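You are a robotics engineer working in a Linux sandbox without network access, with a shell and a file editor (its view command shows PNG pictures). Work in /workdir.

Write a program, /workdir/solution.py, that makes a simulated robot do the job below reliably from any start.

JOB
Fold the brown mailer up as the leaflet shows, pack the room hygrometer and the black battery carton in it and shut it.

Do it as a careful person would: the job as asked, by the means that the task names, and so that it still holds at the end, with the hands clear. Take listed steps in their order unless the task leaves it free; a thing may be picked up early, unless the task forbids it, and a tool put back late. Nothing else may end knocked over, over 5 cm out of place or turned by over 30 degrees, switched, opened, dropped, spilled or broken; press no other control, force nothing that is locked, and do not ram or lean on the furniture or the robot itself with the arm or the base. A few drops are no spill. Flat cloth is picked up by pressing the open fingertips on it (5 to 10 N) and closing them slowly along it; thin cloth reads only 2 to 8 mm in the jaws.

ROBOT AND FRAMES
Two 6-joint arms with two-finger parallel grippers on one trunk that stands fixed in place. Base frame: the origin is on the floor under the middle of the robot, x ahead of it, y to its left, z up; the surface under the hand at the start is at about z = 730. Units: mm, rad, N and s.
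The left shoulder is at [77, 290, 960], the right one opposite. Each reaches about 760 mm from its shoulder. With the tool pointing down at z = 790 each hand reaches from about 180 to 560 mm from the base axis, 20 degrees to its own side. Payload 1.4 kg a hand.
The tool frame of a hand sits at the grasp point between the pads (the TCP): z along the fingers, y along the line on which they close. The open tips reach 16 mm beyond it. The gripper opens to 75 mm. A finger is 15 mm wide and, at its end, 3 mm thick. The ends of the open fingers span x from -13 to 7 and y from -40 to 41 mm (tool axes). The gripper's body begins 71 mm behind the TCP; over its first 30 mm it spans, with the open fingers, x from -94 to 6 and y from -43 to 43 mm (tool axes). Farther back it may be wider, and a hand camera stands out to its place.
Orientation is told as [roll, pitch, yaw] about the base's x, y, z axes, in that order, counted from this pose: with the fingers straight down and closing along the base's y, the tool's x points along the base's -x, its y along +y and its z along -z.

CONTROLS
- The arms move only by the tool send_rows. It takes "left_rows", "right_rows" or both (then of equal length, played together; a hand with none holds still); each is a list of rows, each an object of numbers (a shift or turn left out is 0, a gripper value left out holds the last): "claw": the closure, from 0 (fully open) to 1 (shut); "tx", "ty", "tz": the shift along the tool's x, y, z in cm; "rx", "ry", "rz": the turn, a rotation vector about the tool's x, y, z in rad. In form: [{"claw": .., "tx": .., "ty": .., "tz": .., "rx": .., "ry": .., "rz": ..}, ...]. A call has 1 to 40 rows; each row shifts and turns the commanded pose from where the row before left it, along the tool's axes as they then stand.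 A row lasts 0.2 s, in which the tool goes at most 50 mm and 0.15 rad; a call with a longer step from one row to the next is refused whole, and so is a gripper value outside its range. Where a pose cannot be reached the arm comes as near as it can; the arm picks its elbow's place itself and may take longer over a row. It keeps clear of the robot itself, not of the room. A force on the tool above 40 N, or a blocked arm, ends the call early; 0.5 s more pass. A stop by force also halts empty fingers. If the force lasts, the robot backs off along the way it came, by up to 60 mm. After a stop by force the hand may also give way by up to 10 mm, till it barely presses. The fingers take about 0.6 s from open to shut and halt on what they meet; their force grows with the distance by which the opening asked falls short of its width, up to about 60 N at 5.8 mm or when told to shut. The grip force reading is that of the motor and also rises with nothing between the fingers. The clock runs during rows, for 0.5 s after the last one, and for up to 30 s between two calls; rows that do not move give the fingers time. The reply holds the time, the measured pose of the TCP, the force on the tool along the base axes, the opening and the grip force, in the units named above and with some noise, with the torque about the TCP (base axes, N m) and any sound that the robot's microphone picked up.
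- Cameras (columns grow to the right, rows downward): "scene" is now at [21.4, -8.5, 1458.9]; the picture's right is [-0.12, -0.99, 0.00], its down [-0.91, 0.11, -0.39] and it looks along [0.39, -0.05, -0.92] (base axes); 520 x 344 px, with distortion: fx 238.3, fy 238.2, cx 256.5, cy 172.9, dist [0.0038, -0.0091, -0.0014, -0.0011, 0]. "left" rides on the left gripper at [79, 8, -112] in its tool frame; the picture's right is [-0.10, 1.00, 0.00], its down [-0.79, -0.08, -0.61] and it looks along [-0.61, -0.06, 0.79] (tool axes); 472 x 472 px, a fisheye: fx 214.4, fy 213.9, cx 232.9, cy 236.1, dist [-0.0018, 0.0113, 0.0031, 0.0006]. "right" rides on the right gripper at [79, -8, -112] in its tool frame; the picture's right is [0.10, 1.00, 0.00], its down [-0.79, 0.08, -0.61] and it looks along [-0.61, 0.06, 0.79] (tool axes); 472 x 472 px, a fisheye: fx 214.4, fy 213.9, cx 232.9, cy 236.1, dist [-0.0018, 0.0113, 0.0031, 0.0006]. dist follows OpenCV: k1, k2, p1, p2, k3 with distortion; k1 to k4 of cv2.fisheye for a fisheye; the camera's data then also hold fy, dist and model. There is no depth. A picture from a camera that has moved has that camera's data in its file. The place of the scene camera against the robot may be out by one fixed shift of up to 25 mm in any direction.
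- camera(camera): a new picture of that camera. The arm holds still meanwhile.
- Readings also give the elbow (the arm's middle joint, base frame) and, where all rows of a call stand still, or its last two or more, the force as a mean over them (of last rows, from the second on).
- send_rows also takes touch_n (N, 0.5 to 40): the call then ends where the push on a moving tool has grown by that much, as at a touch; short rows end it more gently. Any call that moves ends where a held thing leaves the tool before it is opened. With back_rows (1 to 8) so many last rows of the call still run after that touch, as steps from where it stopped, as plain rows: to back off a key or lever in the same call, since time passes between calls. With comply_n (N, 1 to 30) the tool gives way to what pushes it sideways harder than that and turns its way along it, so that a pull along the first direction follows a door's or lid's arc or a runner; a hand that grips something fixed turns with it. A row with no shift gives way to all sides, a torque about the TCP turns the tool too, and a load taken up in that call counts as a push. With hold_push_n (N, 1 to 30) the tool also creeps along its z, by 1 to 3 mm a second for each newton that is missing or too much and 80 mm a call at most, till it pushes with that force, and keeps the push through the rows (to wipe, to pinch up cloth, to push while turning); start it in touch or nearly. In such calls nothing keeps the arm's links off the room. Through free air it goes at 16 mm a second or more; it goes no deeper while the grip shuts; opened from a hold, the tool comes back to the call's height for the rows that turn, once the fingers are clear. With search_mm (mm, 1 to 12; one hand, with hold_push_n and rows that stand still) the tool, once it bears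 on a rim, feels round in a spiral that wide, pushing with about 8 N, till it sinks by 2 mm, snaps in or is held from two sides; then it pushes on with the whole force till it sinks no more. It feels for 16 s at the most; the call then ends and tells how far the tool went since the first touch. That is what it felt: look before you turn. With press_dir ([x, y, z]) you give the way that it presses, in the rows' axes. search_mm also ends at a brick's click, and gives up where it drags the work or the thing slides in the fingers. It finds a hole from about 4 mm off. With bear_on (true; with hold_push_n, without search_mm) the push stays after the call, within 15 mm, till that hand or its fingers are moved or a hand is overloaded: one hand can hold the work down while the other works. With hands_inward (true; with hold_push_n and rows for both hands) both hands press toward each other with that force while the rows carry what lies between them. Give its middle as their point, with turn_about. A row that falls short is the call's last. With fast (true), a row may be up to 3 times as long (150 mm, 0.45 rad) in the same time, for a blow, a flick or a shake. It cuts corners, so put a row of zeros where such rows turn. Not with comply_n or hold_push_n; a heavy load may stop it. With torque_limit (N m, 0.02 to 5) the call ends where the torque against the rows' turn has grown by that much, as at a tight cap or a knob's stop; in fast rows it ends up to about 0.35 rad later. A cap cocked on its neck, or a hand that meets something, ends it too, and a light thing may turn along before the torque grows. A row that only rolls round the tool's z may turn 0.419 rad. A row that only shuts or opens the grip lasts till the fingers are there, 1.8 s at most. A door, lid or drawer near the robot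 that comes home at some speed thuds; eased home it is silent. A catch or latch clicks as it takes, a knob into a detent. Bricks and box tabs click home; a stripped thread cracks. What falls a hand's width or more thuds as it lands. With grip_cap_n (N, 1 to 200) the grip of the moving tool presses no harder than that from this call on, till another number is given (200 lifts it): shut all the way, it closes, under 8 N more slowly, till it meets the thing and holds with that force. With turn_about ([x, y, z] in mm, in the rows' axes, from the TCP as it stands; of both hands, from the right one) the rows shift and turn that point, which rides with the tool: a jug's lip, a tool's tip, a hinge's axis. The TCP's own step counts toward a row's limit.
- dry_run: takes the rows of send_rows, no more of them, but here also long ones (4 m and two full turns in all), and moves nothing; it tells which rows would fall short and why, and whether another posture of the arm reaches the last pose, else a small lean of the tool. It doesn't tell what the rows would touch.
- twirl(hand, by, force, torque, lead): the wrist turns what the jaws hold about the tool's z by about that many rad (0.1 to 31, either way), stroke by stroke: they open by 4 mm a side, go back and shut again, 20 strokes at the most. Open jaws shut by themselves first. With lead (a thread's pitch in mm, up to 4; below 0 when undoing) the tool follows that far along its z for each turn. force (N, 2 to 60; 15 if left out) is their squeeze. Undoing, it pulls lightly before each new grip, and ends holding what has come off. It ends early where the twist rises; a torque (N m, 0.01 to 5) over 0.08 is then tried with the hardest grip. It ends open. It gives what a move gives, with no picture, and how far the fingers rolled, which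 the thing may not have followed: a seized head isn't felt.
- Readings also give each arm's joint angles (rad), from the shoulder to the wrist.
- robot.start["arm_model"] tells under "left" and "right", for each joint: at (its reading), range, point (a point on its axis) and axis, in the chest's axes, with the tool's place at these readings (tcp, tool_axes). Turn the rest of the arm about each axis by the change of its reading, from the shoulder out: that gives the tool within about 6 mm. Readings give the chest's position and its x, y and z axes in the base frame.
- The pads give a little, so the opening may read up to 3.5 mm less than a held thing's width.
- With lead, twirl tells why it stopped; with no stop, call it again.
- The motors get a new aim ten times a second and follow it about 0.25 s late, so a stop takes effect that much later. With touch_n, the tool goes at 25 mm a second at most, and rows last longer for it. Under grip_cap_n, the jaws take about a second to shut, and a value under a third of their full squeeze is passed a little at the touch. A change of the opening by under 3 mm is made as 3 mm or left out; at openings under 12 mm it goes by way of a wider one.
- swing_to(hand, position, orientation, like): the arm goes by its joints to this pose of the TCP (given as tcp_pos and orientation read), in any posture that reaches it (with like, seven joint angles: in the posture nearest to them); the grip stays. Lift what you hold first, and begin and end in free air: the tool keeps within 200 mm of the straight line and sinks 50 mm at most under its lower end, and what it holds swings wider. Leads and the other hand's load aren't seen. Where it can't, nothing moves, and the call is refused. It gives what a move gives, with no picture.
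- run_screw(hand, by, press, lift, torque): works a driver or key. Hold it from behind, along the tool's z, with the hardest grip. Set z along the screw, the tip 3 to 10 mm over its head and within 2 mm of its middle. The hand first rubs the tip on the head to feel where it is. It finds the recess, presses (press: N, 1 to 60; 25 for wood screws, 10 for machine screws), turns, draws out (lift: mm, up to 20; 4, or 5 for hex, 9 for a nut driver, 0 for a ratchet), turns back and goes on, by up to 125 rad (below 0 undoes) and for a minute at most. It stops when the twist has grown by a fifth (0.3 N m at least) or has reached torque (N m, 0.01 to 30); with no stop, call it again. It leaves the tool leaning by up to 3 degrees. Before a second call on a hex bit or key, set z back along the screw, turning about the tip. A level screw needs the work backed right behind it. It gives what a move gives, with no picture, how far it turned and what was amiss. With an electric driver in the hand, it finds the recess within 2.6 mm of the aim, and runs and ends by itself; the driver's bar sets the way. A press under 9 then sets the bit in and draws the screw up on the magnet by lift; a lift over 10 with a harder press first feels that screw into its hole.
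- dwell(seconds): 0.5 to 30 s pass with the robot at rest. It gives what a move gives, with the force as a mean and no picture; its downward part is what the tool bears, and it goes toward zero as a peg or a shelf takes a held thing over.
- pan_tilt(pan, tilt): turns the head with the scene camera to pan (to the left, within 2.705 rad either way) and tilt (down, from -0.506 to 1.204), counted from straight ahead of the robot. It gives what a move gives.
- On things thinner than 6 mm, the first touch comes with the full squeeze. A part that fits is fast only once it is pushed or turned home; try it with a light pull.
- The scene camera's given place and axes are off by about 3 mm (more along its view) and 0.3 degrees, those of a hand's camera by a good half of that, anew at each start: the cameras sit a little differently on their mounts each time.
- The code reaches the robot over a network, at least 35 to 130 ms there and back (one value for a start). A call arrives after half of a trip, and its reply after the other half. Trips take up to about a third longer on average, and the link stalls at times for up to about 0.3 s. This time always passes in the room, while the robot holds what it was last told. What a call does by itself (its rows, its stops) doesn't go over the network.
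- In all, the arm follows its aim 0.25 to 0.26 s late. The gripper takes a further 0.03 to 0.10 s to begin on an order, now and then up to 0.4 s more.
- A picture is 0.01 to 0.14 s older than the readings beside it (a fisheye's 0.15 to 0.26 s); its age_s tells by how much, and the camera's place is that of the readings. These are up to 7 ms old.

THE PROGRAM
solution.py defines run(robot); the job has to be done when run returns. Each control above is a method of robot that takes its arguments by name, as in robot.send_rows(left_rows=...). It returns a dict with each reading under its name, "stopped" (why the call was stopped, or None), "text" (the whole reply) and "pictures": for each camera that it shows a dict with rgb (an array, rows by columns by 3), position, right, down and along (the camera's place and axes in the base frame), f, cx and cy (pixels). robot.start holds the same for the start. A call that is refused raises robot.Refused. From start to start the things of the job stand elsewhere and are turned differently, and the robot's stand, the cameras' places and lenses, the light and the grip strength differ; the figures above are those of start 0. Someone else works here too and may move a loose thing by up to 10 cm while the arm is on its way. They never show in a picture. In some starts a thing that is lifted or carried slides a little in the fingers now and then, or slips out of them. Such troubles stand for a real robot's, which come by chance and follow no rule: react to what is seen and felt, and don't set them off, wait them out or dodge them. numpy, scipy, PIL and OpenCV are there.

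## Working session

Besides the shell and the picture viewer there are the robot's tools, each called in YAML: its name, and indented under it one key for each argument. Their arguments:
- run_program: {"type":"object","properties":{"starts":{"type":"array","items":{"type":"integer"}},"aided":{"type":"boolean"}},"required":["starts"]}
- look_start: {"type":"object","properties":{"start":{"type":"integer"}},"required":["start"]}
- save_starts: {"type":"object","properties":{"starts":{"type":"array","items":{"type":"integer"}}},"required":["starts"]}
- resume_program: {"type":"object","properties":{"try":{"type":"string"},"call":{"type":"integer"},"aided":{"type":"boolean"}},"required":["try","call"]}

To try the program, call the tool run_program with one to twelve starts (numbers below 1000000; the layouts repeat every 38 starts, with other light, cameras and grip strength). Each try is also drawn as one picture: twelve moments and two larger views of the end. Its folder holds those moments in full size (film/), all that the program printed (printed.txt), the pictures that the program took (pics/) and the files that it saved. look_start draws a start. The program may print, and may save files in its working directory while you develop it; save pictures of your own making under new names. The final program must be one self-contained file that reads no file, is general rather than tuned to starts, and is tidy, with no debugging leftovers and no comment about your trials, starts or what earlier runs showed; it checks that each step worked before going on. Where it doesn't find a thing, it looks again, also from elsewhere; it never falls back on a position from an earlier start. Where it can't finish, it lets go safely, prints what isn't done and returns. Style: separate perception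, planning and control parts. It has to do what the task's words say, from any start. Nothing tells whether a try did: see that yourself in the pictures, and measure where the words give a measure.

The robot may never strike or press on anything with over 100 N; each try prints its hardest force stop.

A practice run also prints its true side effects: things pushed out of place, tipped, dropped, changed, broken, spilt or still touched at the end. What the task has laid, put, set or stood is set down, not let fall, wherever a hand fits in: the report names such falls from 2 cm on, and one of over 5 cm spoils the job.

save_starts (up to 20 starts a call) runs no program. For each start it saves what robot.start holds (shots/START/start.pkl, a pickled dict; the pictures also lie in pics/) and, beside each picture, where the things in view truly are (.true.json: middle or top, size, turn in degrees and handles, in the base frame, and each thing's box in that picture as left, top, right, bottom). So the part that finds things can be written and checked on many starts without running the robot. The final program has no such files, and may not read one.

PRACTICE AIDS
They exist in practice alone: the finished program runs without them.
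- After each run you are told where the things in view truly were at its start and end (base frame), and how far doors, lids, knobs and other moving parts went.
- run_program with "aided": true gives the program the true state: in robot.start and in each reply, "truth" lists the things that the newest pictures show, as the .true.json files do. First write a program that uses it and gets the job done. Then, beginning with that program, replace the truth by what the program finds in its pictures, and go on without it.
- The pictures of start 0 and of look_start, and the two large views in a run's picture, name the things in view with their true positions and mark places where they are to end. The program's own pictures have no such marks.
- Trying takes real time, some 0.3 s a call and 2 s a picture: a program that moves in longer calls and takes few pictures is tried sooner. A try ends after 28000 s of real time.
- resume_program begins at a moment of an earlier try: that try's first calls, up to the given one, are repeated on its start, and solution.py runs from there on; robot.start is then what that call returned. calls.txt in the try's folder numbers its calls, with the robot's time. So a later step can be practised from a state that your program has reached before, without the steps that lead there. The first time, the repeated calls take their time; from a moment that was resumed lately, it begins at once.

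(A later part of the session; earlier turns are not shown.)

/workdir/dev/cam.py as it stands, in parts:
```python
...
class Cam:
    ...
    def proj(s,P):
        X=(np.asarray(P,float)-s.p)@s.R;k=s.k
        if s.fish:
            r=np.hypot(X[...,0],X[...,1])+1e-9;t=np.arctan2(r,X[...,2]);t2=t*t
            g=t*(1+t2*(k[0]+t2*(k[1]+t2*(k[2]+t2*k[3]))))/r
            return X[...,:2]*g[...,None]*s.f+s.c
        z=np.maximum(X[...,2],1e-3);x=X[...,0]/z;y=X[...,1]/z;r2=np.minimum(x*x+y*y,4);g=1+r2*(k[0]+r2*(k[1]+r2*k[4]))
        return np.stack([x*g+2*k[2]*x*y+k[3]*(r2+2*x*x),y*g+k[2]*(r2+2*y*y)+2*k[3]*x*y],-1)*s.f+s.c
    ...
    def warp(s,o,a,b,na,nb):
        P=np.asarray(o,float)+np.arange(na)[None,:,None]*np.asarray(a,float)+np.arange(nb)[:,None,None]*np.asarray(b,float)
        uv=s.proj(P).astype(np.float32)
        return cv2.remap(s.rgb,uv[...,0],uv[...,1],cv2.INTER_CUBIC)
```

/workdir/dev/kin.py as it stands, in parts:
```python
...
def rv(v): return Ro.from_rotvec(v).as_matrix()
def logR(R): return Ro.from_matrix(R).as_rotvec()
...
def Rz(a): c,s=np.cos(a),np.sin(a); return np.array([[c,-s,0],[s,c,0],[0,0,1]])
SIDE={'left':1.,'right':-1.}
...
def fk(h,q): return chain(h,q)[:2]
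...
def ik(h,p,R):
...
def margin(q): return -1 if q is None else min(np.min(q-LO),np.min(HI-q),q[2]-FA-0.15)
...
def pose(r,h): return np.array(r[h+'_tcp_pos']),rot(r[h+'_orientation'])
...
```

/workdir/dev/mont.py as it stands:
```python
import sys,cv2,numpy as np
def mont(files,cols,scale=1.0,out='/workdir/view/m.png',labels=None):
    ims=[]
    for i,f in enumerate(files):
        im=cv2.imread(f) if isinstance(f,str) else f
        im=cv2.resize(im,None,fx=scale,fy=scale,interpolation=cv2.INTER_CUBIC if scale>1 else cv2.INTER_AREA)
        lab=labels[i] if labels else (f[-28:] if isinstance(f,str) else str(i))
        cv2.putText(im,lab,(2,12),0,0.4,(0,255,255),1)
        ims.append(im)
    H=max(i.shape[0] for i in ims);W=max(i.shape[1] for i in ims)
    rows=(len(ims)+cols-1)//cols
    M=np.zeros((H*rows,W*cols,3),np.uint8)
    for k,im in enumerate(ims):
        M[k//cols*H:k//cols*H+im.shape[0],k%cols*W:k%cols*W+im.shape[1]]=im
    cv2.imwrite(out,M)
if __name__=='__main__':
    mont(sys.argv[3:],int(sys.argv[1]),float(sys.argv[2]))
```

View /workdir/view/m.png

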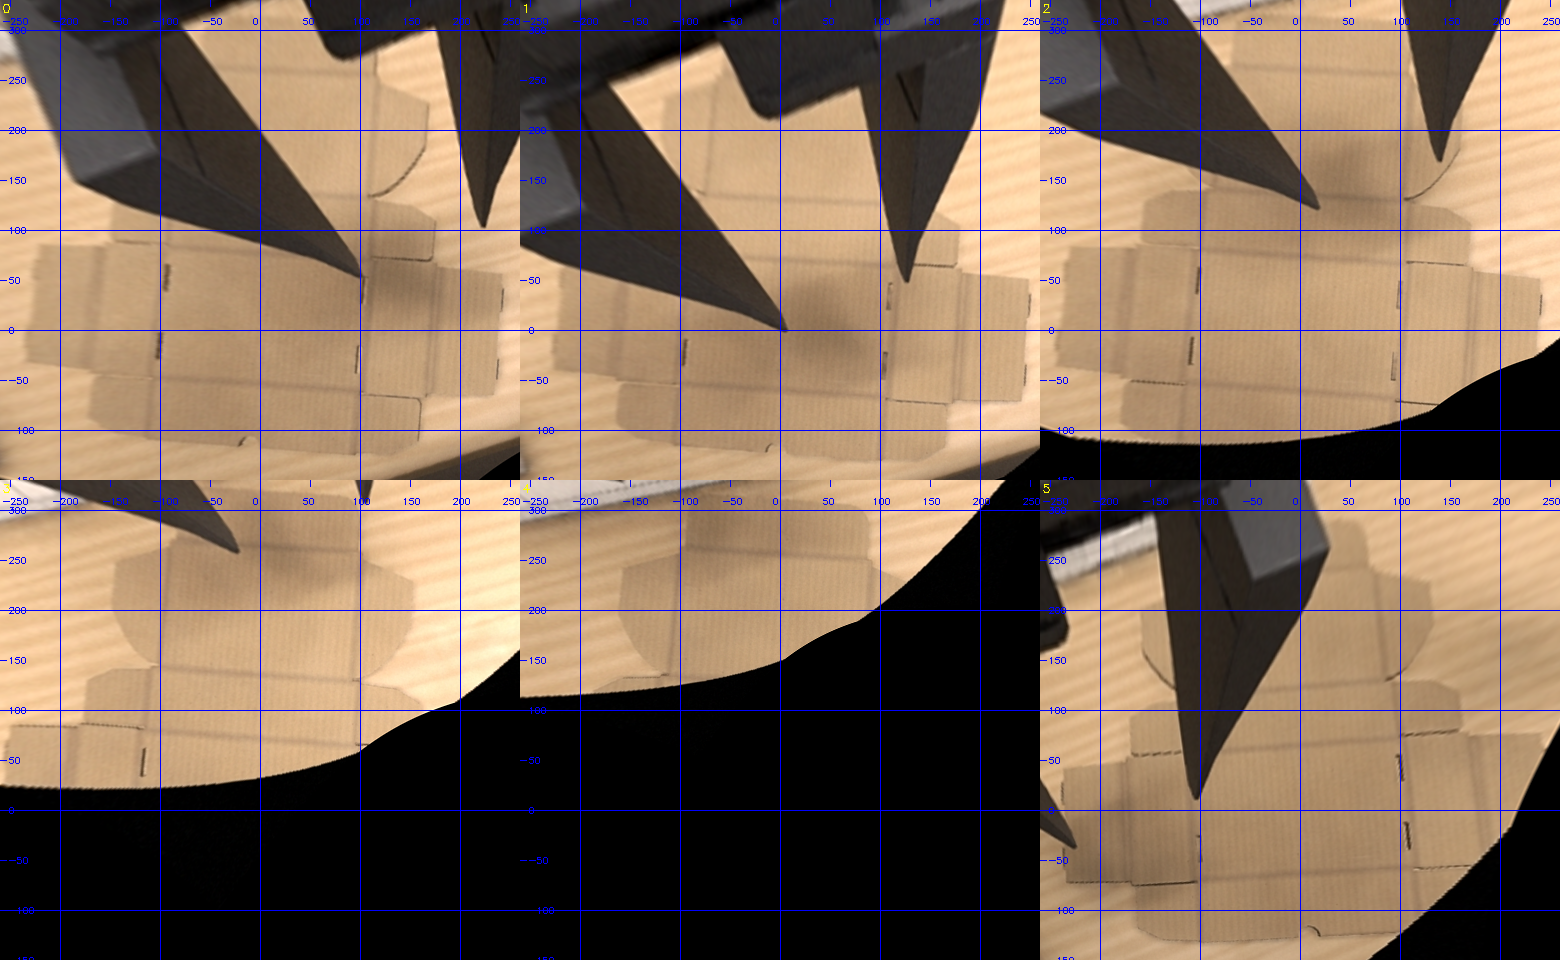

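View /workdir/view/m1.png

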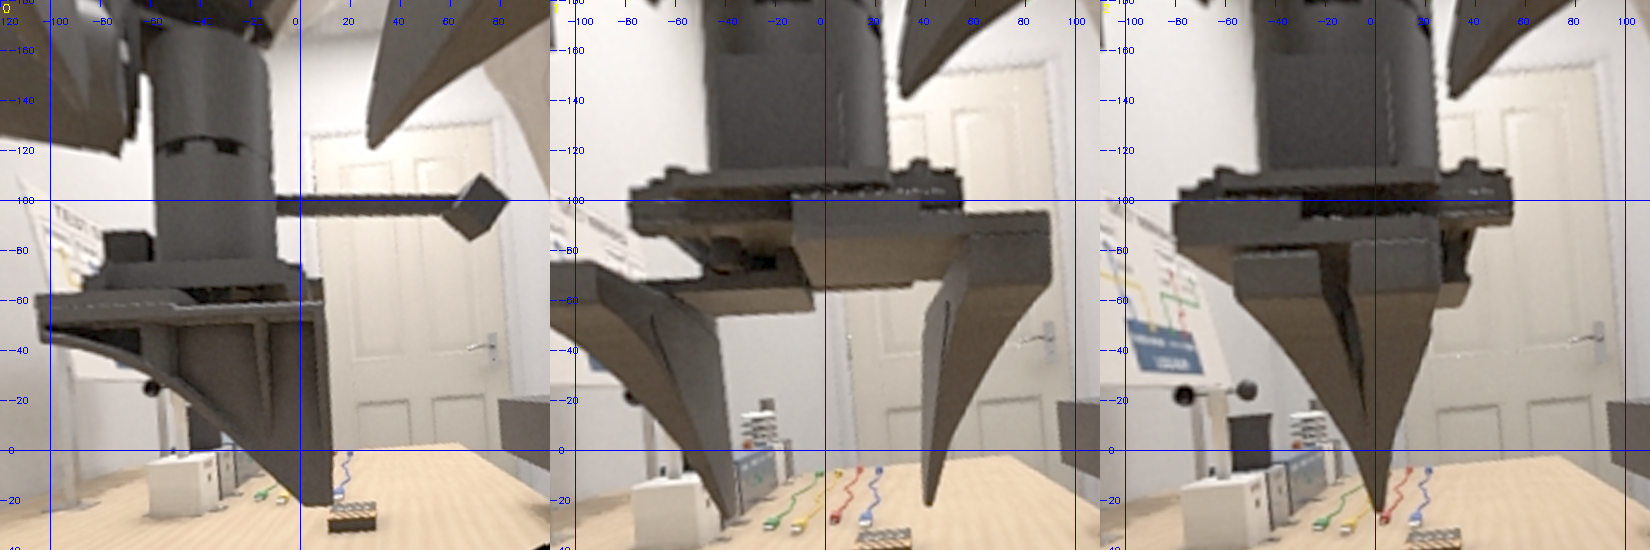

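```bash
cd /workdir/dev; cat > t2.py <<'E'
import pickle,sys
from cam import *
from mont import mont
from scipy.ndimage import map_coordinates,gaussian_filter1d
np.set_printoptions(precision=2,suppress=True,linewidth=160)
L=pickle.load(open('/workdir/runs/006_start0/log.pkl','rb'))['pics']
a=np.radians(-112);Rb=Rz(a);c=np.array([339,-16,732.8])
segs=[((-100,66.5),(100,66.5)),((-100,-66.5),(100,-66.5)),((-92,129.4),(92,129.4)),((-90,259),(90,259))]
for s in (1,-1):
    segs+=[((s*108.3,-18),(s*108.3,18)),((s*174.7,-58),(s*174.7,58)),((s*104.9,74),(s*104.9,124)),((s*104.9,-74),(s*104.9,-124)),((s*97.1,140),(s*97.1,245))]
P=[];N=[]
for a_,b_ in segs:
    a_=np.array(a_,float);b_=np.array(b_,float);l=np.linalg.norm(b_-a_);t=(b_-a_)/l
    for k in np.arange(4,l,8): P.append([*(a_+t*k),0]);N.append([-t[1],t[0],0])
P=np.array(P);N=np.array(N);T=np.cross(N,[0,0,1])
def fit(C):
    g=np.log(C.rgb.astype(float).mean(2)+1)
    for it,rng in enumerate((14,14,10,8,5,4,3,3)):
        o=np.arange(-rng-10,rng+10.01,.5)
        X=c+(P[:,None,None]+N[:,None,None]*o[None,:,None,None]+T[:,None,None]*np.arange(-4,5.)[None,None,:,None])@Rb.T
        uv=C.proj(X);v=map_coordinates(g,[uv[...,1],uv[...,0]],order=1)
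        ok=v.min((1,2))>np.log(95);v=v.mean(2)
        r=(gaussian_filter1d(v,8,axis=1)-gaussian_filter1d(v,3,axis=1))[:,20:-20];o=o[20:-20]
        d=o[r.argmax(1)];w=ok*np.clip(r.max(1)/.01,0,1)
        X=c+P@Rb.T;n=N@Rb.T;u0=C.proj(X);ut=C.proj(X+T@Rb.T)-u0;nn=np.c_[-ut[:,1],ut[:,0]];nn/=np.linalg.norm(nn,axis=1)[:,None]
        tg=C.proj(X+n*d[:,None]);sc=np.abs(((C.proj(X+n)-u0)*nn).sum(1))
        from scipy.optimize import least_squares
        p0,R0=C.p.copy(),C.R.copy()
        def f(x):
            C.p=p0+x[:3];C.R=rv(x[3:]/100)@R0
            return np.r_[w*((C.proj(X)-tg)*nn).sum(1)/np.maximum(sc,1),x*.02]
        x=least_squares(f,np.zeros(6),loss='cauchy',f_scale=max(rng/5,.7)).x;e=f(x)[:-6]
    return np.median(np.abs(e[w>.5])),(w>.5).sum()
acc=[];W=[]
for i in list(range(7))+list(range(8,13)):
    C=Cam(L[i]['pic']);h=L[i]['c'];p0,R0=C.p.copy(),C.R.copy()
    pt,Rt=pose(L[i]['r'],h)
    C.R=Rz(-.06*-SIDE[h]*-1)@C.R
    q=fit(C);dR=C.R@R0.T
    print(i,h,q,'cam dp',C.p-p0,'dR',np.degrees(logR(dR)),'tip',C.p+dR@(pt+16*Rt[:,2]-p0)-pt-16*Rt[:,2])
    im=C.warp(c+Rb@[-260,330,0],Rb@[.5,0,0],Rb@[0,-.5,0],1040,960).astype(np.float32)
    X=c+(np.array([-260,330,0])+np.arange(1040)[None,:,None]*[.5,0,0]+np.arange(960)[:,None,None]*np.array([0,-.5,0]))@Rb.T
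    w=cv2.erode((im.mean(2)>105).astype(np.uint8),np.ones((25,25)))*(150/np.linalg.norm(X-C.p,axis=-1))**6
    w=w*cv2.GaussianBlur((w>0).astype(np.float32),(0,0),15)**6
    if q[0]<.8: acc.append(im*w[...,None]);W.append(w)
im=(sum(acc)/(sum(W)+1e-12)[...,None])
im=np.clip((im-100)*1.9,0,255).astype(np.uint8)[...,::-1].copy()
cv2.imwrite('/workdir/view/tmpl.png',im)
from t1g import grid
im=cv2.resize(im,None,fx=1.5,fy=1.5);grid(im,-260,330,3,20);cv2.imwrite('/workdir/view/m.png',im)
E
cat > t1g.py <<'E'
import cv2,numpy as np
def grid(im,x0,y0,sc,step=20,sy=-1):
    for x in range(int(np.ceil(x0/step))*step,int(x0+im.shape[1]/sc),step):
        cv2.putText(im,str(x),(int((x-x0)*sc)-8,14),0,.35,(255,0,0))
        for k in range(-50,50):
            py=int((k*step-y0)*sc*sy);cv2.circle(im,(int((x-x0)*sc),py),1,(255,0,0),-1)
    for k in range(-50,50):
        y=k*step;py=int((y-y0)*sc*sy);cv2.putText(im,str(y),(8,py+3),0,.35,(255,0,0))
E
python3 t2.py
```

```text
0 right (np.float64(0.21833908805386978), np.int64(126)) cam dp [-5.3  -5.11 -2.33] dR [ 0.2  -1.68  3.92] tip [-2.46  0.86  0.07]
1 right (np.float64(0.20759087360740713), np.int64(122)) cam dp [-4.64 -4.8  -2.73] dR [ 0.74 -1.73  4.09] tip [-1.83  2.55 -0.13]
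2 right (np.float64(0.3290323851079533), np.int64(144)) cam dp [-4.73 -5.14 -2.79] dR [ 0.52 -1.74  4.14] tip [-1.78  1.87 -0.21]
3 right (np.float64(0.2461493817043413), np.int64(104)) cam dp [-6.25 -4.71 -2.25] dR [-0.05 -1.76  4.19] tip [-3.56  2.    0.6 ]
4 right (np.float64(0.0461078664109042), np.int64(38)) cam dp [ -4.16 -12.87  -1.04] dR [-0.03 -1.35  4.13] tip [-3.43 -3.59  2.  ]
5 right (np.float64(0.3360625360050879), np.int64(163)) cam dp [-3.11  2.65 -1.35] dR [-1.42 -1.11  4.01] tip [-1.47  6.1   0.18]
6 right (np.float64(0.35413677214805206), np.int64(84)) cam dp [-2.5  -5.73  8.08] dR [-1.3  -0.64  4.5 ] tip [-1.58 -2.72  8.77]
8 left (np.float64(0.18215073151901967), np.int64(128)) cam dp [-2.72  7.53  0.18] dR [ 0.19 -2.59 -3.14] tip [2.42 3.35 3.94]
9 left (np.float64(0.3467968819809454), np.int64(102)) cam dp [-8.7   7.45 -6.21] dR [-1.69 -3.48 -2.79] tip [-1.65 -0.33 -0.8 ]
10 left (np.float64(0.36030174987619346), np.int64(124)) cam dp [-6.89 -0.68  6.12] dR [ 1.81 -2.54 -2.92] tip [-1.62 -0.93  9.61]
11 left (np.float64(0.028030890855067592), np.int64(65)) cam dp [-8.37 -2.19  3.99] dR [ 1.96 -2.16 -1.97] tip [-5.39 -3.47  8.35]
12 left (np.float64(0.21977088666570424), np.int64(159)) cam dp [-7.73 -1.52 -1.56] dR [ 0.73 -2.96 -2.44] tip [-1.9  -4.07  3.27]
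```

View /workdir/view/m.png

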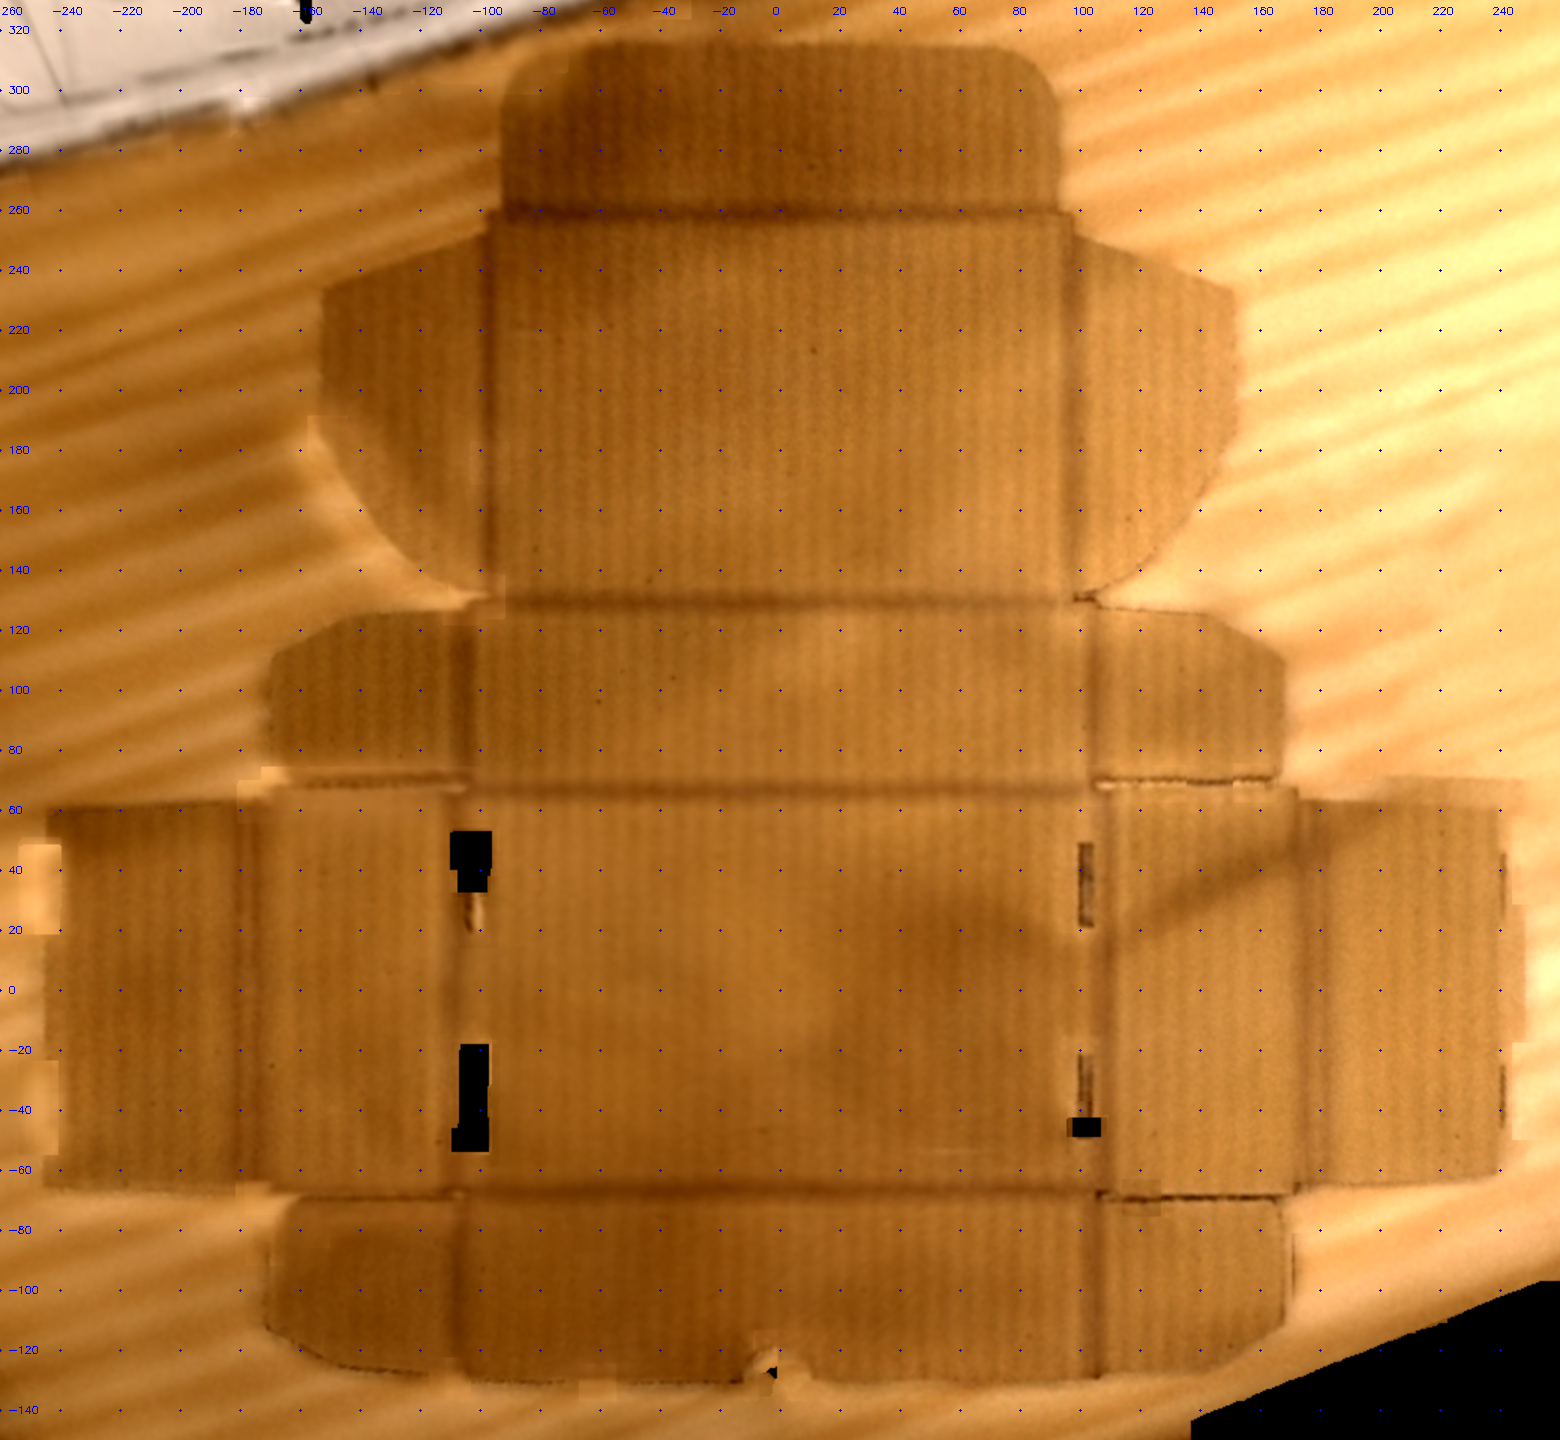

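```bash
cd /workdir/dev; cat > h1.py <<'E'
import numpy as np,pickle
from kin import *
np.set_printoptions(precision=1,suppress=True,linewidth=200)
SHORT={'front wall':'F','back wall':'B','lid':'L','tuck flap':'T'}
for a,b in (('left','l'),('right','r')):
    SHORT.update({a+' front ear':b+'fe',a+' back ear':b+'be',a+' outer wall':b+'o',a+' wall top':b+'t',a+' inner wall':b+'i',a+' lid wing':b+'w'})
def ax(z,x):
    z=np.array(z,float);z/=np.linalg.norm(z);x=np.array(x,float);x=x-z*(x@z);x/=np.linalg.norm(x)
    return np.c_[x,np.cross(z,x),z]
D=np.radians
class Arm:
    def __init__(s,h,r):
        s.h=h;s.cmd=pose(r,h);s.q=ik(h,*s.cmd);s.des=s.q.copy();s.s=np.zeros(6);s.delta=np.array([.004,.020,.015,.012,.011,.009]);s.off=np.zeros(6);s.claw=0
    def rows(s,qs,claws):
        p,R=s.cmd;out=[];q=s.des
        for q1,cl in zip(qs,claws):
            d=q1-q;s.s=np.clip(s.s+d/.002,-1,1);q=q1
            p1,R1=fk(s.h,q1+s.s*s.delta)
            t=R.T@(p1-p)/10;w=logR(R.T@R1)
            out.append({k:float(v) for k,v in dict(tx=t[0],ty=t[1],tz=t[2],rx=w[0],ry=w[1],rz=w[2],claw=cl).items()});p,R=p1,R1
        s.cmd=(p,R);s.des=q;s.claw=cl;return out
class H:
    def __init__(s,robot):
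        s.robot=robot;s.r=robot.start;s.A={h:Arm(h,s.r) for h in SIDE};s.log=[];s.pics=[];s.ang={};s.truth(s.r);s.setbox();s.n=0
    def truth(s,r):
        for t in r.get('truth') or []:
            if t['name']=='brown mailer': s.tb=t
            elif 'now' in t and t['name'].startswith('brown'): s.ang[SHORT[t['name'][13:]]]=t['now']
        s.fresh=[SHORT[t['name'][13:]] for t in r.get('truth') or [] if 'now' in t and t['name'].startswith('brown')]
    def setbox(s): s.c=np.array([*s.tb['centre'][:2],730.]);s.Rb=Rz(D(s.tb['yaw']))
    def tip(s,h,pt=(1,0,16),des=False):
        A=s.A[h];p,R=fk(h,(A.des if des else A.q)+A.off);return s.Rb.T@(p+R@pt-s.c),s.Rb.T@R
    def q(s,h,p,R,pt=(1,0,16)):
        R=s.Rb@R;q=ik(h,s.c+s.Rb@np.array(p,float)-R@pt,R)
        if margin(q)<0: raise Exception(f'unreach {h} {p} {None if q is None else np.round(q,2).tolist()}')
        return q-s.A[h].off
    def path(s,h,way,pt=(1,0,16),step=20,astep=.08,joint=False):
        p,R=s.tip(h,pt,True);qs=[];q=s.A[h].des
        for p1,R1 in way:
            p1=np.array(p1,float);R1=R if R1 is None else R1;w=logR(R.T@R1)
            if joint:
                q1=s.q(h,p1,R1,pt);n=int(max(1,np.ceil(np.abs(q1-q).max()/.07),np.linalg.norm(w)/.07,np.linalg.norm(p1-p)/25));qs+=[q+(q1-q)*k/n for k in range(1,n+1)];q=q1
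            else:
                n=int(max(1,np.ceil(np.linalg.norm(p1-p)/step),np.ceil(np.linalg.norm(w)/astep)))
                qs+=[s.q(h,p+(p1-p)*k/n,R@rv(w*k/n),pt) for k in range(1,n+1)]
            p,R=p1,R1
        return qs
    def run(s,plans,claw=None,tag='',pt=(1,0,16),hold=1,**kw):
        n=max(len(v) for v in plans.values())+hold
        for i in range(0,n,40):
            a={}
            for h,qs in plans.items():
                qs=(qs+[qs[-1]]*n)[:n][i:i+40];cl=claw.get(h) if isinstance(claw,dict) else claw
                a[h+'_rows']=s.A[h].rows(qs,[s.A[h].claw if cl is None else cl]*len(qs))
            r=s.robot.send_rows(**a,**kw);s.r=r;s.n+=1
        for h in SIDE: s.A[h].q=ik(h,*pose(r,h))
        s.truth(r)
        note=[l for l in r['text'].split('\n') if not (l.startswith(('left_','right_','chest','head','time_s')) or 'joints allow' in l)]
        o=f'{s.n} {tag}'
        for h in plans:
            o+=f" {h[0]} {s.tip(h,pt)[0]} e{s.tip(h,pt)[0]-s.tip(h,pt,True)[0]} F{s.Rb.T@r[h+'_force']} g{r[h+'_finger_gap']:.0f}"
        b=s.Rb.T@(np.array(s.tb['centre'])-s.c)
        o+=f" box{b[0]:.0f},{b[1]:.0f},{b[2]:.0f},y{s.tb['yaw']:.0f},t{s.tb['tilt']} "+' '.join(f'{k}={s.ang[k]:.0f}' for k in sorted(s.fresh) if abs(s.ang[k])>=1)
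        print(o,r['stopped'] or '',note or '')
        return r
    def go(s,h,p,R=None,claw=None,tag='',pt=(1,0,16),step=20,joint=False,hold=1,**kw):
        return s.run({h:s.path(h,[(p,R)],pt,step,joint=joint)},claw,tag,pt,hold,**kw)
    def via(s,h,way,claw=None,tag='',pt=(1,0,16),step=20,hold=1,**kw):
        return s.run({h:s.path(h,way,pt,step)},claw,tag,pt,hold,**kw)
    def cam(s,c,tag=''):
        r=s.robot.camera(camera=c);s.n+=1;s.truth(r);s.pics.append(dict(c=c,tag=tag,pic=r['pictures'][c],r={k:v for k,v in s.r.items() if k!='pictures'},truth=r.get('truth')));return r['pictures'][c]
    def save(s): pickle.dump(dict(log=s.log,pics=s.pics),open('log.pkl','wb'))
def tool(yaw=0,lean=(0,0)):
    """box frame; yaw 0: camera toward the front; lean: degrees the fingers point toward +u,+v"""
    R=Rz(D(yaw))@ax([0,0,-1],[0,-1,0])
    return rv(D(np.array([lean[1],-lean[0],0.])))@R
E
cat > ../solution.py <<'E'
import sys; sys.path.insert(0,'/workdir/dev')
from h1 import *
def run(robot):
    s=H(robot)
    L,R='left','right'
    s.run({L:s.path(L,[((-70,0,60),tool(0,(15,0)))],joint=True),R:s.path(R,[((262,0,60),tool(0,(-20,0)))],joint=True)},claw=1)
    s.cam('scene')
    for z in (15,5,0,-5,-10,-20): s.go(L,(-70,0,z))
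    for z in (15,5,0,-4): s.go(R,(255,0,z))
    for u in (245,240,235,230): s.go(R,(u,0,-3),step=4)
    s.cam(R)
    for u,z in ((229,2),(228,8),(226,15),(222,25),(215,35),(205,45),(190,50),(170,55)): s.go(R,(u,0,z),step=4)
    s.cam(R);s.cam('scene')
    for u,z in ((150,55),(130,55),(112,55)): s.go(R,(u,0,z),step=4)
    s.cam(R);s.cam('scene')
    for u,z in ((130,55),(160,55),(200,60),(260,60)): s.go(R,(u,0,z),step=4)
    for i in range(3): robot.dwell(seconds=5); s.go(R,(260,0,60))
    s.save()
E
```

```text
(no output)
```

run_program:
  starts: [33]
  aided: true

```text
start 33: the program ran to its end; ended at 67 s after 42 calls; force stops 0; side effects: pk box is still touched; picture: runs/007_start33/film.png
truly, at the start (base frame, mm): brown mailer middle [316.0, 45.0, 731.0], turned -85.0 degrees; room hygrometer middle [335.0, 432.0, 740.0], turned -175.0 degrees; brown mailer inside top [320.0, 45.0, 733.0], turned -85.0 degrees; black battery carton middle [345.0, -243.0, 738.0], turned -122.0 degrees; brown mailer left wall top middle [299.0, 219.0, 731.0], turned to 0.0 degrees (shut 90.0, open 0.0); brown mailer left outer wall middle [303.0, 184.0, 731.0], turned to 0.0 degrees (shut 90.0, open 0.0); brown mailer left inner wall middle [296.0, 253.0, 731.0], turned to 0.0 degrees (shut 90.0, open 0.0); brown mailer right front ear middle [233.0, -98.0, 731.0], turned to -0.0 degrees (shut 90.0, open 0.0); brown mailer left back ear middle [400.0, 188.0, 731.0], turned to 0.0 degrees (shut 90.0, open 0.0); brown mailer right outer wall middle [329.0, -94.0, 731.0], turned to 0.0 degrees (shut 90.0, open 0.0); brown mailer front wall middle [219.0, 36.0, 731.0], turned to 0.0 degrees (shut 90.0, open 0.0); brown mailer right wall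 top middle [333.0, -129.0, 731.0], turned to 0.0 degrees (shut 90.0, open 0.0); brown mailer left front ear middle [207.0, 170.0, 731.0], turned to -0.0 degrees (shut 90.0, open 0.0); brown mailer right inner wall middle [336.0, -163.0, 731.0], turned to 0.0 degrees (shut 90.0, open 0.0); brown mailer right back ear middle [425.0, -80.0, 731.0], turned to 0.0 degrees (shut 90.0, open 0.0); brown mailer left lid wing middle [500.0, 184.0, 731.0], turned to 0.0 degrees (shut 90.0, open 0.0)
truly, at the end (base frame, mm): brown mailer middle [316.0, 44.0, 731.0], turned -85.0 degrees; room hygrometer middle [335.0, 432.0, 740.0], turned -175.0 degrees; brown mailer inside top [320.0, 44.0, 733.0], turned -85.0 degrees; black battery carton middle [346.0, -232.0, 738.0], turned -122.0 degrees; brown mailer left outer wall middle [303.0, 183.0, 732.0], turned to 0.0 degrees (shut 90.0, open 0.0); brown mailer left wall top middle [299.0, 218.0, 732.0], turned to -0.0 degrees (shut 90.0, open 0.0); brown mailer right inner wall middle [336.0, -164.0, 731.0], turned to 0.0 degrees (shut 90.0, open 0.0); brown mailer left back ear middle [400.0, 187.0, 732.0], turned to 0.0 degrees (shut 90.0, open 0.0); brown mailer left front ear middle [207.0, 169.0, 732.0], turned to 0.0 degrees (shut 90.0, open 0.0); brown mailer right wall top middle [333.0, -130.0, 732.0], turned to -0.0 degrees (shut 90.0, open 0.0); brown mailer back wall middle [414.0, 53.0, 731.0], turned to 0.0 degrees (shut 90.0, open 0.0); brown mailer left inner wall middle [296.0, 252.0, 732.0], turned to -0.0 degrees (shut 90.0, open 0.0); brown mailer front wall middle [219.0, 35.0, 732.0], turned to 0.0 degrees (shut 90.0, open 0.0); brown mailer right outer wall middle [329.0, -95.0, 732.0], turned to 0.0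 degrees (shut 90.0, open 0.0); brown mailer right back ear middle [425.0, -81.0, 732.0], turned to -0.0 degrees (shut 90.0, open 0.0); brown mailer right front ear middle [233.0, -99.0, 732.0], turned to -0.0 degrees (shut 90.0, open 0.0)
truly, parts that move: brown mailer left wall top turns from 90 (shut) to 0 (open) degrees: 0 at the start, 0 to 0 on the way, -0 at the end; brown mailer left outer wall turns from 90 (shut) to 0 (open) degrees: 0 at the start, 0 to 0 on the way, 0 at the end; brown mailer left inner wall turns from 90 (shut) to 0 (open) degrees: 0 at the start, 0 to 0 on the way, -0 at the end; brown mailer right front ear turns from 90 (shut) to 0 (open) degrees: -0 at the start, -0 to -0 on the way, -0 at the end; brown mailer left back ear turns from 90 (shut) to 0 (open) degrees: 0 at the start, 0 to 0 on the way, 0 at the end; brown mailer right outer wall turns from 90 (shut) to 0 (open) degrees: 0 at the start, 0 to 0 on the way, 0 at the end; brown mailer front wall turns from 90 (shut) to 0 (open) degrees: 0 at the start, 0 to 0 on the way, 0 at the end; brown mailer right wall top turns from 90 (shut) to 0 (open) degrees: 0 at the start, 0 to 0 on the way, -0 at the end
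3.1 -4.2  4. ] F[-2.4  0.4  6.2] g0 box0,0,1,y-85,t0   
6  l [-73.1  -4.2   3.6] e[-3.1 -4.2  8.6] F[-3.5 -0.6 12.3] g0 box0,0,1,y-85,t0   
7  l [-72.9  -4.5   2.9] e[-2.9 -4.5 12.9] F[-6.4 -1.3 17.2] g0 box0,0,1,y-85,t0   
8  l [-73.   -4.6   2.2] e[-3.  -4.6 22.2] F[-8.  -1.  26.4] g0 box0,0,1,y-85,t0   
9  r [255.2  -7.4  16.8] e[ 0.2 -7.4  1.8] F[ 2.  -1.   4.7] g0 box0,0,1,y-85,t0   
10  r [255.5  -7.3  16.1] e[ 0.5 -7.3 11.1] F[ 3.5 -0.8 13. ] g0 box0,0,1,y-85,t0   
11  r [255.5  -7.4  15.7] e[ 0.5 -7.4 15.7] F[ 4.1 -2.  17. ] g0 box0,0,1,y-85,t0   
12  r [255.   -7.5  15.2] e[-0.  -7.5 19.2] F[ 5.4 -2.3 20.5] g0 box0,0,1,y-85,t0   
13  r [248.4  -6.5  16.4] e[ 3.4 -6.5 19.4] F[ 4.9  1.2 11.7] g0 box0,0,1,y-85,t0   
14  r [245.9  -6.1  16.3] e[ 5.9 -6.1 19.3] F[ 5.3  1.6 13.7] g0 box0,0,1,y-85,t0   
15  r [243.4  -5.9  16.2] e[ 8.4 -5.9 19.2] F[ 7.2  0.8 14.6] g0 box0,0,1,y-85,t0   
16  r [242.3  -5.8  16.2] e[12.3 -5.8 19.2] F[ 8.9 -0.1 15.7] g0 box0,0,1,y-85,t0   
18  r [242.6  -6.   17. ] e[13.6 -6.  15. ] F[ 7.7  0.5 11.4] g0 box0,0,1,y-85,t0   
19  r [231.8   0.2  17.5] e[3.8 0.2 9.5] F[ 0.2 -1.1  2.1] g0 box0,0,1,y-85,t0   
20  r [227.8   1.6  18.5] e[1.8 1.6 3.5] F[ 1.2 -0.5 -0.8] g0 box0,0,1,y-85,t0   
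21  r [224.7  -0.   23.3] e[ 2.7 -0.  -1.7] F[ 2.   0.5 -2.3] g0 box0,0,1,y-85,t0   
22  r [217.1  -0.3  33.9] e[ 2.1 -0.3 -1.1] F[ 0.7  0.2 -2.2] g0 box0,0,1,y-85,t0   
23  r [208.3  -0.4  43.4] e[ 3.3 -0.4 -1.6] F[ 0.3  0.5 -2.3] g0 box0,0,1,y-85,t0   
24  r [192.6   0.4  49. ] e[ 2.6  0.4 -1. ] F[ 0.9  0.6 -2.8] g0 box0,0,1,y-85,t0   
25  r [171.5  -0.3  54.4] e[ 1.5 -0.3 -0.6] F[ 0.7  0.6 -1.8] g0 box0,0,1,y-85,t0   
28  r [151.9   1.   55.2] e[1.9 1.  0.2] F[ 2.1 -2.3  1.2] g0 box0,0,1,y-85,t0   
29  r [131.4   1.7  55. ] e[ 1.4  1.7 -0. ] F[ 2.1 -3.1  1. ] g0 box0,0,1,y-85,t0   
30  r [114.3   1.2  55.4] e[2.3 1.2 0.4] F[ 1.4 -3.3  0.7] g0 box0,0,1,y-85,t0   
33  r [130.6  -4.   53.3] e[ 0.6 -4.  -1.7] F[-2.5  2.5 -1.2] g0 box1,-0,1,y-85,t0   
34  r [162.2  -2.6  51.3] e[ 2.2 -2.6 -3.7] F[-1.3  3.1 -1.6] g0 box1,-0,1,y-85,t0   
35  r [202.2  -2.2  58.4] e[ 2.2 -2.2 -1.6] F[-2.2  3.2 -0.9] g0 box1,-0,1,y-85,t0   
36  r [262.6   2.7  60.9] e[2.6 2.7 0.9] F[-1.1 -1.9  1.2] g0 box1,-0,1,y-85,t0   
37  r [262.8   2.9  61.1] e[2.8 2.9 1.1] F[-0.6 -3.   0.6] g0 box1,-0,1,y-85,t0   
38  r [262.9   3.4  61.1] e[2.9 3.4 1.1] F[-0.7 -2.3  0.7] g0 box1,-0,1,y-85,t0   
39  r [263.    3.8  61.1] e[3.  3.8 1.1] F[-0.5 -1.8 -0.2] g0 box1,-0,1,y-85,t0
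```

```bash
cd /workdir; cat $(ls -d runs/* | tail -1)/printed.txt | head -22
```

```text
1  l [-72.5  -1.2  58.1] e[-2.5 -1.2 -1.9] F[-1.5  0.3  1.5] g0 r [262.2  -5.6  57.4] e[ 0.2 -5.6 -2.6] F[-0.  -0.5  1.3] g0 box0,0,1,y-85,t0   
3  l [-73.2  -4.2  13.9] e[-3.2 -4.2 -1.1] F[ 0.1 -0.6  2. ] g0 box0,0,1,y-85,t0   
4  l [-73.2  -4.3   4.4] e[-3.2 -4.3 -0.6] F[-0.6  1.   2.3] g0 box0,0,1,y-85,t0   
5  l [-73.1  -4.2   4. ] e[-3.1 -4.2  4. ] F[-2.4  0.4  6.2] g0 box0,0,1,y-85,t0   
6  l [-73.1  -4.2   3.6] e[-3.1 -4.2  8.6] F[-3.5 -0.6 12.3] g0 box0,0,1,y-85,t0   
7  l [-72.9  -4.5   2.9] e[-2.9 -4.5 12.9] F[-6.4 -1.3 17.2] g0 box0,0,1,y-85,t0   
8  l [-73.   -4.6   2.2] e[-3.  -4.6 22.2] F[-8.  -1.  26.4] g0 box0,0,1,y-85,t0   
9  r [255.2  -7.4  16.8] e[ 0.2 -7.4  1.8] F[ 2.  -1.   4.7] g0 box0,0,1,y-85,t0   
10  r [255.5  -7.3  16.1] e[ 0.5 -7.3 11.1] F[ 3.5 -0.8 13. ] g0 box0,0,1,y-85,t0   
11  r [255.5  -7.4  15.7] e[ 0.5 -7.4 15.7] F[ 4.1 -2.  17. ] g0 box0,0,1,y-85,t0   
12  r [255.   -7.5  15.2] e[-0.  -7.5 19.2] F[ 5.4 -2.3 20.5] g0 box0,0,1,y-85,t0   
13  r [248.4  -6.5  16.4] e[ 3.4 -6.5 19.4] F[ 4.9  1.2 11.7] g0 box0,0,1,y-85,t0   
14  r [245.9  -6.1  16.3] e[ 5.9 -6.1 19.3] F[ 5.3  1.6 13.7] g0 box0,0,1,y-85,t0   
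15  r [243.4  -5.9  16.2] e[ 8.4 -5.9 19.2] F[ 7.2  0.8 14.6] g0 box0,0,1,y-85,t0   
16  r [242.3  -5.8  16.2] e[12.3 -5.8 19.2] F[ 8.9 -0.1 15.7] g0 box0,0,1,y-85,t0   
18  r [242.6  -6.   17. ] e[13.6 -6.  15. ] F[ 7.7  0.5 11.4] g0 box0,0,1,y-85,t0   
19  r [231.8   0.2  17.5] e[3.8 0.2 9.5] F[ 0.2 -1.1  2.1] g0 box0,0,1,y-85,t0   
20  r [227.8   1.6  18.5] e[1.8 1.6 3.5] F[ 1.2 -0.5 -0.8] g0 box0,0,1,y-85,t0   
21  r [224.7  -0.   23.3] e[ 2.7 -0.  -1.7] F[ 2.   0.5 -2.3] g0 box0,0,1,y-85,t0   
22  r [217.1  -0.3  33.9] e[ 2.1 -0.3 -1.1] F[ 0.7  0.2 -2.2] g0 box0,0,1,y-85,t0   
23  r [208.3  -0.4  43.4] e[ 3.3 -0.4 -1.6] F[ 0.3  0.5 -2.3] g0 box0,0,1,y-85,t0   
24  r [192.6   0.4  49. ] e[ 2.6  0.4 -1. ] F[ 0.9  0.6 -2.8] g0 box0,0,1,y-85,t0   
```

```bash
cd /workdir; sed -i "s|        print(o,r\['stopped'\] or '',note or '')|        print(o,r['stopped'] or '',note or '',file=open('log.txt','a'))|" dev/h1.py; cat > solution.py <<'E'
import sys; sys.path.insert(0,'/workdir/dev')
from h1 import *
def run(robot):
    s=H(robot)
    L,R='right','left'
    s.run({L:s.path(L,[((70,0,60),tool(0,(-15,0)))],joint=True),R:s.path(R,[((-262,0,60),tool(0,(20,0)))],joint=True)},claw=1)
    s.cam('scene')
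    for z in (15,-8): s.go(L,(70,0,z))
    for z in (15,3,-1): s.go(R,(-255,0,z))
    for u in (245,240,235,230): s.go(R,(-u,0,-1),step=4)
    s.cam(R)
    for u,z in ((229,2),(228,8),(226,15),(222,25),(215,35),(205,45),(190,50),(170,55)): s.go(R,(-u,0,z),step=4)
    s.cam(R);s.cam('scene')
    for u,z in ((150,55),(130,55),(112,55)): s.go(R,(-u,0,z),step=4)
    s.cam(R);s.cam('scene')
    for u,z in ((130,55),(160,55),(200,60),(260,60)): s.go(R,(-u,0,z),step=4)
    for i in range(2): robot.dwell(seconds=5); s.go(R,(-260,0,60))
    s.save()
E
cat > dev/last.sh <<'E'
#!/bin/bash
ls -d /workdir/runs/* | tail -1
E
chmod +x dev/last.sh
```

```text
(no output)
```

run_program:
  starts: [33]
  aided: true

```text
start 33: the program ran to its end; ended at 55 s after 35 calls; force stops 0; side effects: pk box is still touched; picture: runs/008_start33/film.png
truly, at the start (base frame, mm): brown mailer middle [316.0, 45.0, 731.0], turned -85.0 degrees; room hygrometer middle [335.0, 432.0, 740.0], turned -175.0 degrees; brown mailer inside top [320.0, 45.0, 733.0], turned -85.0 degrees; black battery carton middle [345.0, -243.0, 738.0], turned -122.0 degrees; brown mailer left wall top middle [299.0, 219.0, 731.0], turned to 0.0 degrees (shut 90.0, open 0.0); brown mailer left outer wall middle [303.0, 184.0, 731.0], turned to 0.0 degrees (shut 90.0, open 0.0); brown mailer left inner wall middle [296.0, 253.0, 731.0], turned to 0.0 degrees (shut 90.0, open 0.0); brown mailer right front ear middle [233.0, -98.0, 731.0], turned to -0.0 degrees (shut 90.0, open 0.0); brown mailer left back ear middle [400.0, 188.0, 731.0], turned to 0.0 degrees (shut 90.0, open 0.0); brown mailer right outer wall middle [329.0, -94.0, 731.0], turned to 0.0 degrees (shut 90.0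, open 0.0); brown mailer front wall middle [219.0, 36.0, 731.0], turned to 0.0 degrees (shut 90.0, open 0.0); brown mailer right wall top middle [333.0, -129.0, 731.0], turned to 0.0 degrees (shut 90.0, open 0.0); brown mailer left front ear middle [207.0, 170.0, 731.0], turned to -0.0 degrees (shut 90.0, open 0.0); brown mailer right inner wall middle [336.0, -163.0, 731.0], turned to 0.0 degrees (shut 90.0, open 0.0); brown mailer right back ear middle [425.0, -80.0, 731.0], turned to 0.0 degrees (shut 90.0, open 0.0); brown mailer left lid wing middle [500.0, 184.0, 731.0], turned to 0.0 degrees (shut 90.0, open 0.0)
truly, at the end (base frame, mm): brown mailer middle [316.0, 45.0, 731.0], turned -85.0 degrees; room hygrometer middle [335.0, 432.0, 740.0], turned -175.0 degrees; brown mailer inside top [320.0, 46.0, 733.0], turned -85.0 degrees; black battery carton middle [345.0, -243.0, 738.0], turned -122.0 degrees; brown mailer right outer wall middle [329.0, -94.0, 731.0], turned to 0.0 degrees (shut 90.0, open 0.0); brown mailer left inner wall middle [296.0, 253.0, 732.0], turned to 0.7 degrees (shut 90.0, open 0.0); brown mailer right wall top middle [333.0, -129.0, 731.0], turned to -0.0 degrees (shut 90.0, open 0.0); brown mailer right front ear middle [233.0, -98.0, 731.0], turned to 0.0 degrees (shut 90.0, open 0.0); brown mailer right back ear middle [425.0, -80.0, 731.0], turned to 0.0 degrees (shut 90.0, open 0.0); brown mailer left wall top middle [299.0, 219.0, 732.0], turned to 0.6 degrees (shut 90.0, open 0.0); brown mailer right inner wall middle [336.0, -163.0, 731.0], turned to -0.0 degrees (shut 90.0, open 0.0); brown mailer front wall middle [219.0, 36.0, 731.0], turned to 0.0 degrees (shut 90.0, open 0.0); brown mailer back wall middle [414.0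, 55.0, 731.0], turned to 0.0 degrees (shut 90.0, open 0.0); brown mailer left outer wall middle [303.0, 185.0, 731.0], turned to -0.0 degrees (shut 90.0, open 0.0); brown mailer left back ear middle [400.0, 189.0, 731.0], turned to -0.0 degrees (shut 90.0, open 0.0); brown mailer left front ear middle [207.0, 170.0, 732.0], turned to -0.0 degrees (shut 90.0, open 0.0)
truly, parts that move: brown mailer left wall top turns from 90 (shut) to 0 (open) degrees: 0 at the start, 0 to 2.2 on the way, 0.6 at the end; brown mailer left outer wall turns from 90 (shut) to 0 (open) degrees: 0 at the start, 0 to 2.8 on the way, -0 at the end; brown mailer left inner wall turns from 90 (shut) to 0 (open) degrees: 0 at the start, 0 to 2 on the way, 0.7 at the end; brown mailer right front ear turns from 90 (shut) to 0 (open) degrees: -0 at the start, -0 to -0 on the way, 0 at the end; brown mailer left back ear turns from 90 (shut) to 0 (open) degrees: 0 at the start, 0 to 0 on the way, -0 at the end; brown mailer right outer wall turns from 90 (shut) to 0 (open) degrees: 0 at the start, 0 to 0 on the way, 0 at the end; brown mailer front wall turns from 90 (shut) to 0 (open) degrees: 0 at the start, 0 to 0 on the way, 0 at the end; brown mailer right wall top turns from 90 (shut) to 0 (open) degrees: 0 at the start, 0 to 0 on the way, -0 at the end
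```

```bash
cd /workdir; cat $(dev/last.sh)/log.txt
```

```text
1  r [71.3 -2.7 56.7] e[ 1.3 -2.7 -3.3] F[-0.5 -0.3  1.3] g0 l [-261.1   -4.    57.2] e[ 0.9 -4.  -2.8] F[-0.6 -0.   1.5] g0 box0,0,1,y-85,t0   
3  r [71.4 -3.6 14.2] e[ 1.4 -3.6 -0.8] F[-0.7 -0.2  1.1] g0 box0,0,1,y-85,t0   
4  r [70.  -3.5  5. ] e[-0.  -3.5 13. ] F[ 1.1 -1.2 10.2] g0 box0,0,1,y-85,t0   
5  l [-256.4   -3.4   13. ] e[-1.4 -3.4 -2. ] F[-1.5  0.   0.5] g0 box0,0,1,y-85,t0   
6  l [-255.8   -3.2    1.2] e[-0.8 -3.2 -1.8] F[-0.9  0.2  1. ] g0 box0,0,1,y-85,t0   
7  l [-256.4   -1.9   -0.1] e[-1.4 -1.9  0.9] F[-3.2  0.8  6.9] g0 box0,0,1,y-85,t0   
8  l [-249.     0.2    0.8] e[-4.   0.2  1.8] F[-2.9  2.2  1.2] g0 box0,0,1,y-85,t0   
9  l [-246.5    0.8    0.7] e[-6.5  0.8  1.7] F[-3.   1.5  1.6] g0 box0,0,1,y-85,t0   
10  l [-241.8    1.7    0.4] e[-6.8  1.7  1.4] F[-4.1  1.4  3. ] g0 box0,0,1,y-85,t0   
11  l [-240.3    2.     0.8] e[-10.3   2.    1.8] F[-6.   1.8  3.2] g0 box0,0,1,y-85,t0   
13  l [-240.4    0.8    1.1] e[-11.4   0.8  -0.9] F[-4.9  2.3 -1.4] g0 box0,0,1,y-85,t0   
14  l [-240.5    0.7    4.8] e[-12.5   0.7  -3.2] F[-4.2  0.9 -2.9] g0 box0,0,1,y-85,t0 lo=1  
15  l [-239.5    0.9   12.3] e[-13.5   0.9  -2.7] F[-5.5  0.2 -2.4] g0 box0,0,1,y-85,t0 li=2 lo=3 lt=2  
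16  l [-224.6    4.2   26.3] e[-2.6  4.2  1.3] F[-2.   0.9 -2. ] g0 box0,0,1,y-85,t0   
17  l [-216.6    1.6   35.4] e[-1.6  1.6  0.4] F[-1.2  0.  -1.5] g0 box0,0,1,y-85,t0   
18  l [-205.3    1.6   45.4] e[-0.3  1.6  0.4] F[-0.8 -0.2 -2.4] g0 box0,0,1,y-85,t0   
19  l [-191.8    1.1   50.8] e[-1.8  1.1  0.8] F[-0.8  1.7 -1.7] g0 box0,0,1,y-85,t0   
20  l [-169.5    2.6   56.2] e[0.5 2.6 1.2] F[-0.8  1.1 -2.2] g0 box0,0,1,y-85,t0   
23  l [-150.3    1.7   54.1] e[-0.3  1.7 -0.9] F[-1.6 -2.7  0.2] g0 box0,0,1,y-85,t0   
24  l [-130.3    1.8   54.1] e[-0.3  1.8 -0.9] F[-0.6 -3.2  2. ] g0 box0,0,1,y-85,t0   
25  l [-112.3    0.8   54. ] e[-0.3  0.8 -1. ] F[-1.9 -2.5  1.1] g0 box0,0,1,y-85,t0   
28  l [-130.7   -3.3   54.5] e[-0.7 -3.3 -0.5] F[ 1.7  2.  -0.9] g0 box0,0,1,y-85,t0   
29  l [-161.1   -2.7   54.4] e[-1.1 -2.7 -0.6] F[ 0.2  1.5 -0.9] g0 box0,0,1,y-85,t0   
30  l [-200.8    1.5   60.9] e[-0.8  1.5  0.9] F[ 1.5  0.3 -2.3] g0 box0,0,1,y-85,t0   
31  l [-259.4   -0.4   60.3] e[ 0.6 -0.4  0.3] F[ 1.  -2.2  0.8] g0 box0,0,1,y-85,t0   
32  l [-260.2   -0.1   60.5] e[-0.2 -0.1  0.5] F[ 1.2 -1.1  0.5] g0 box0,0,1,y-85,t0   
33  l [-260.6    0.2   60.5] e[-0.6  0.2  0.5] F[ 1.  -1.5 -0.2] g0 box0,0,1,y-85,t0   
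```

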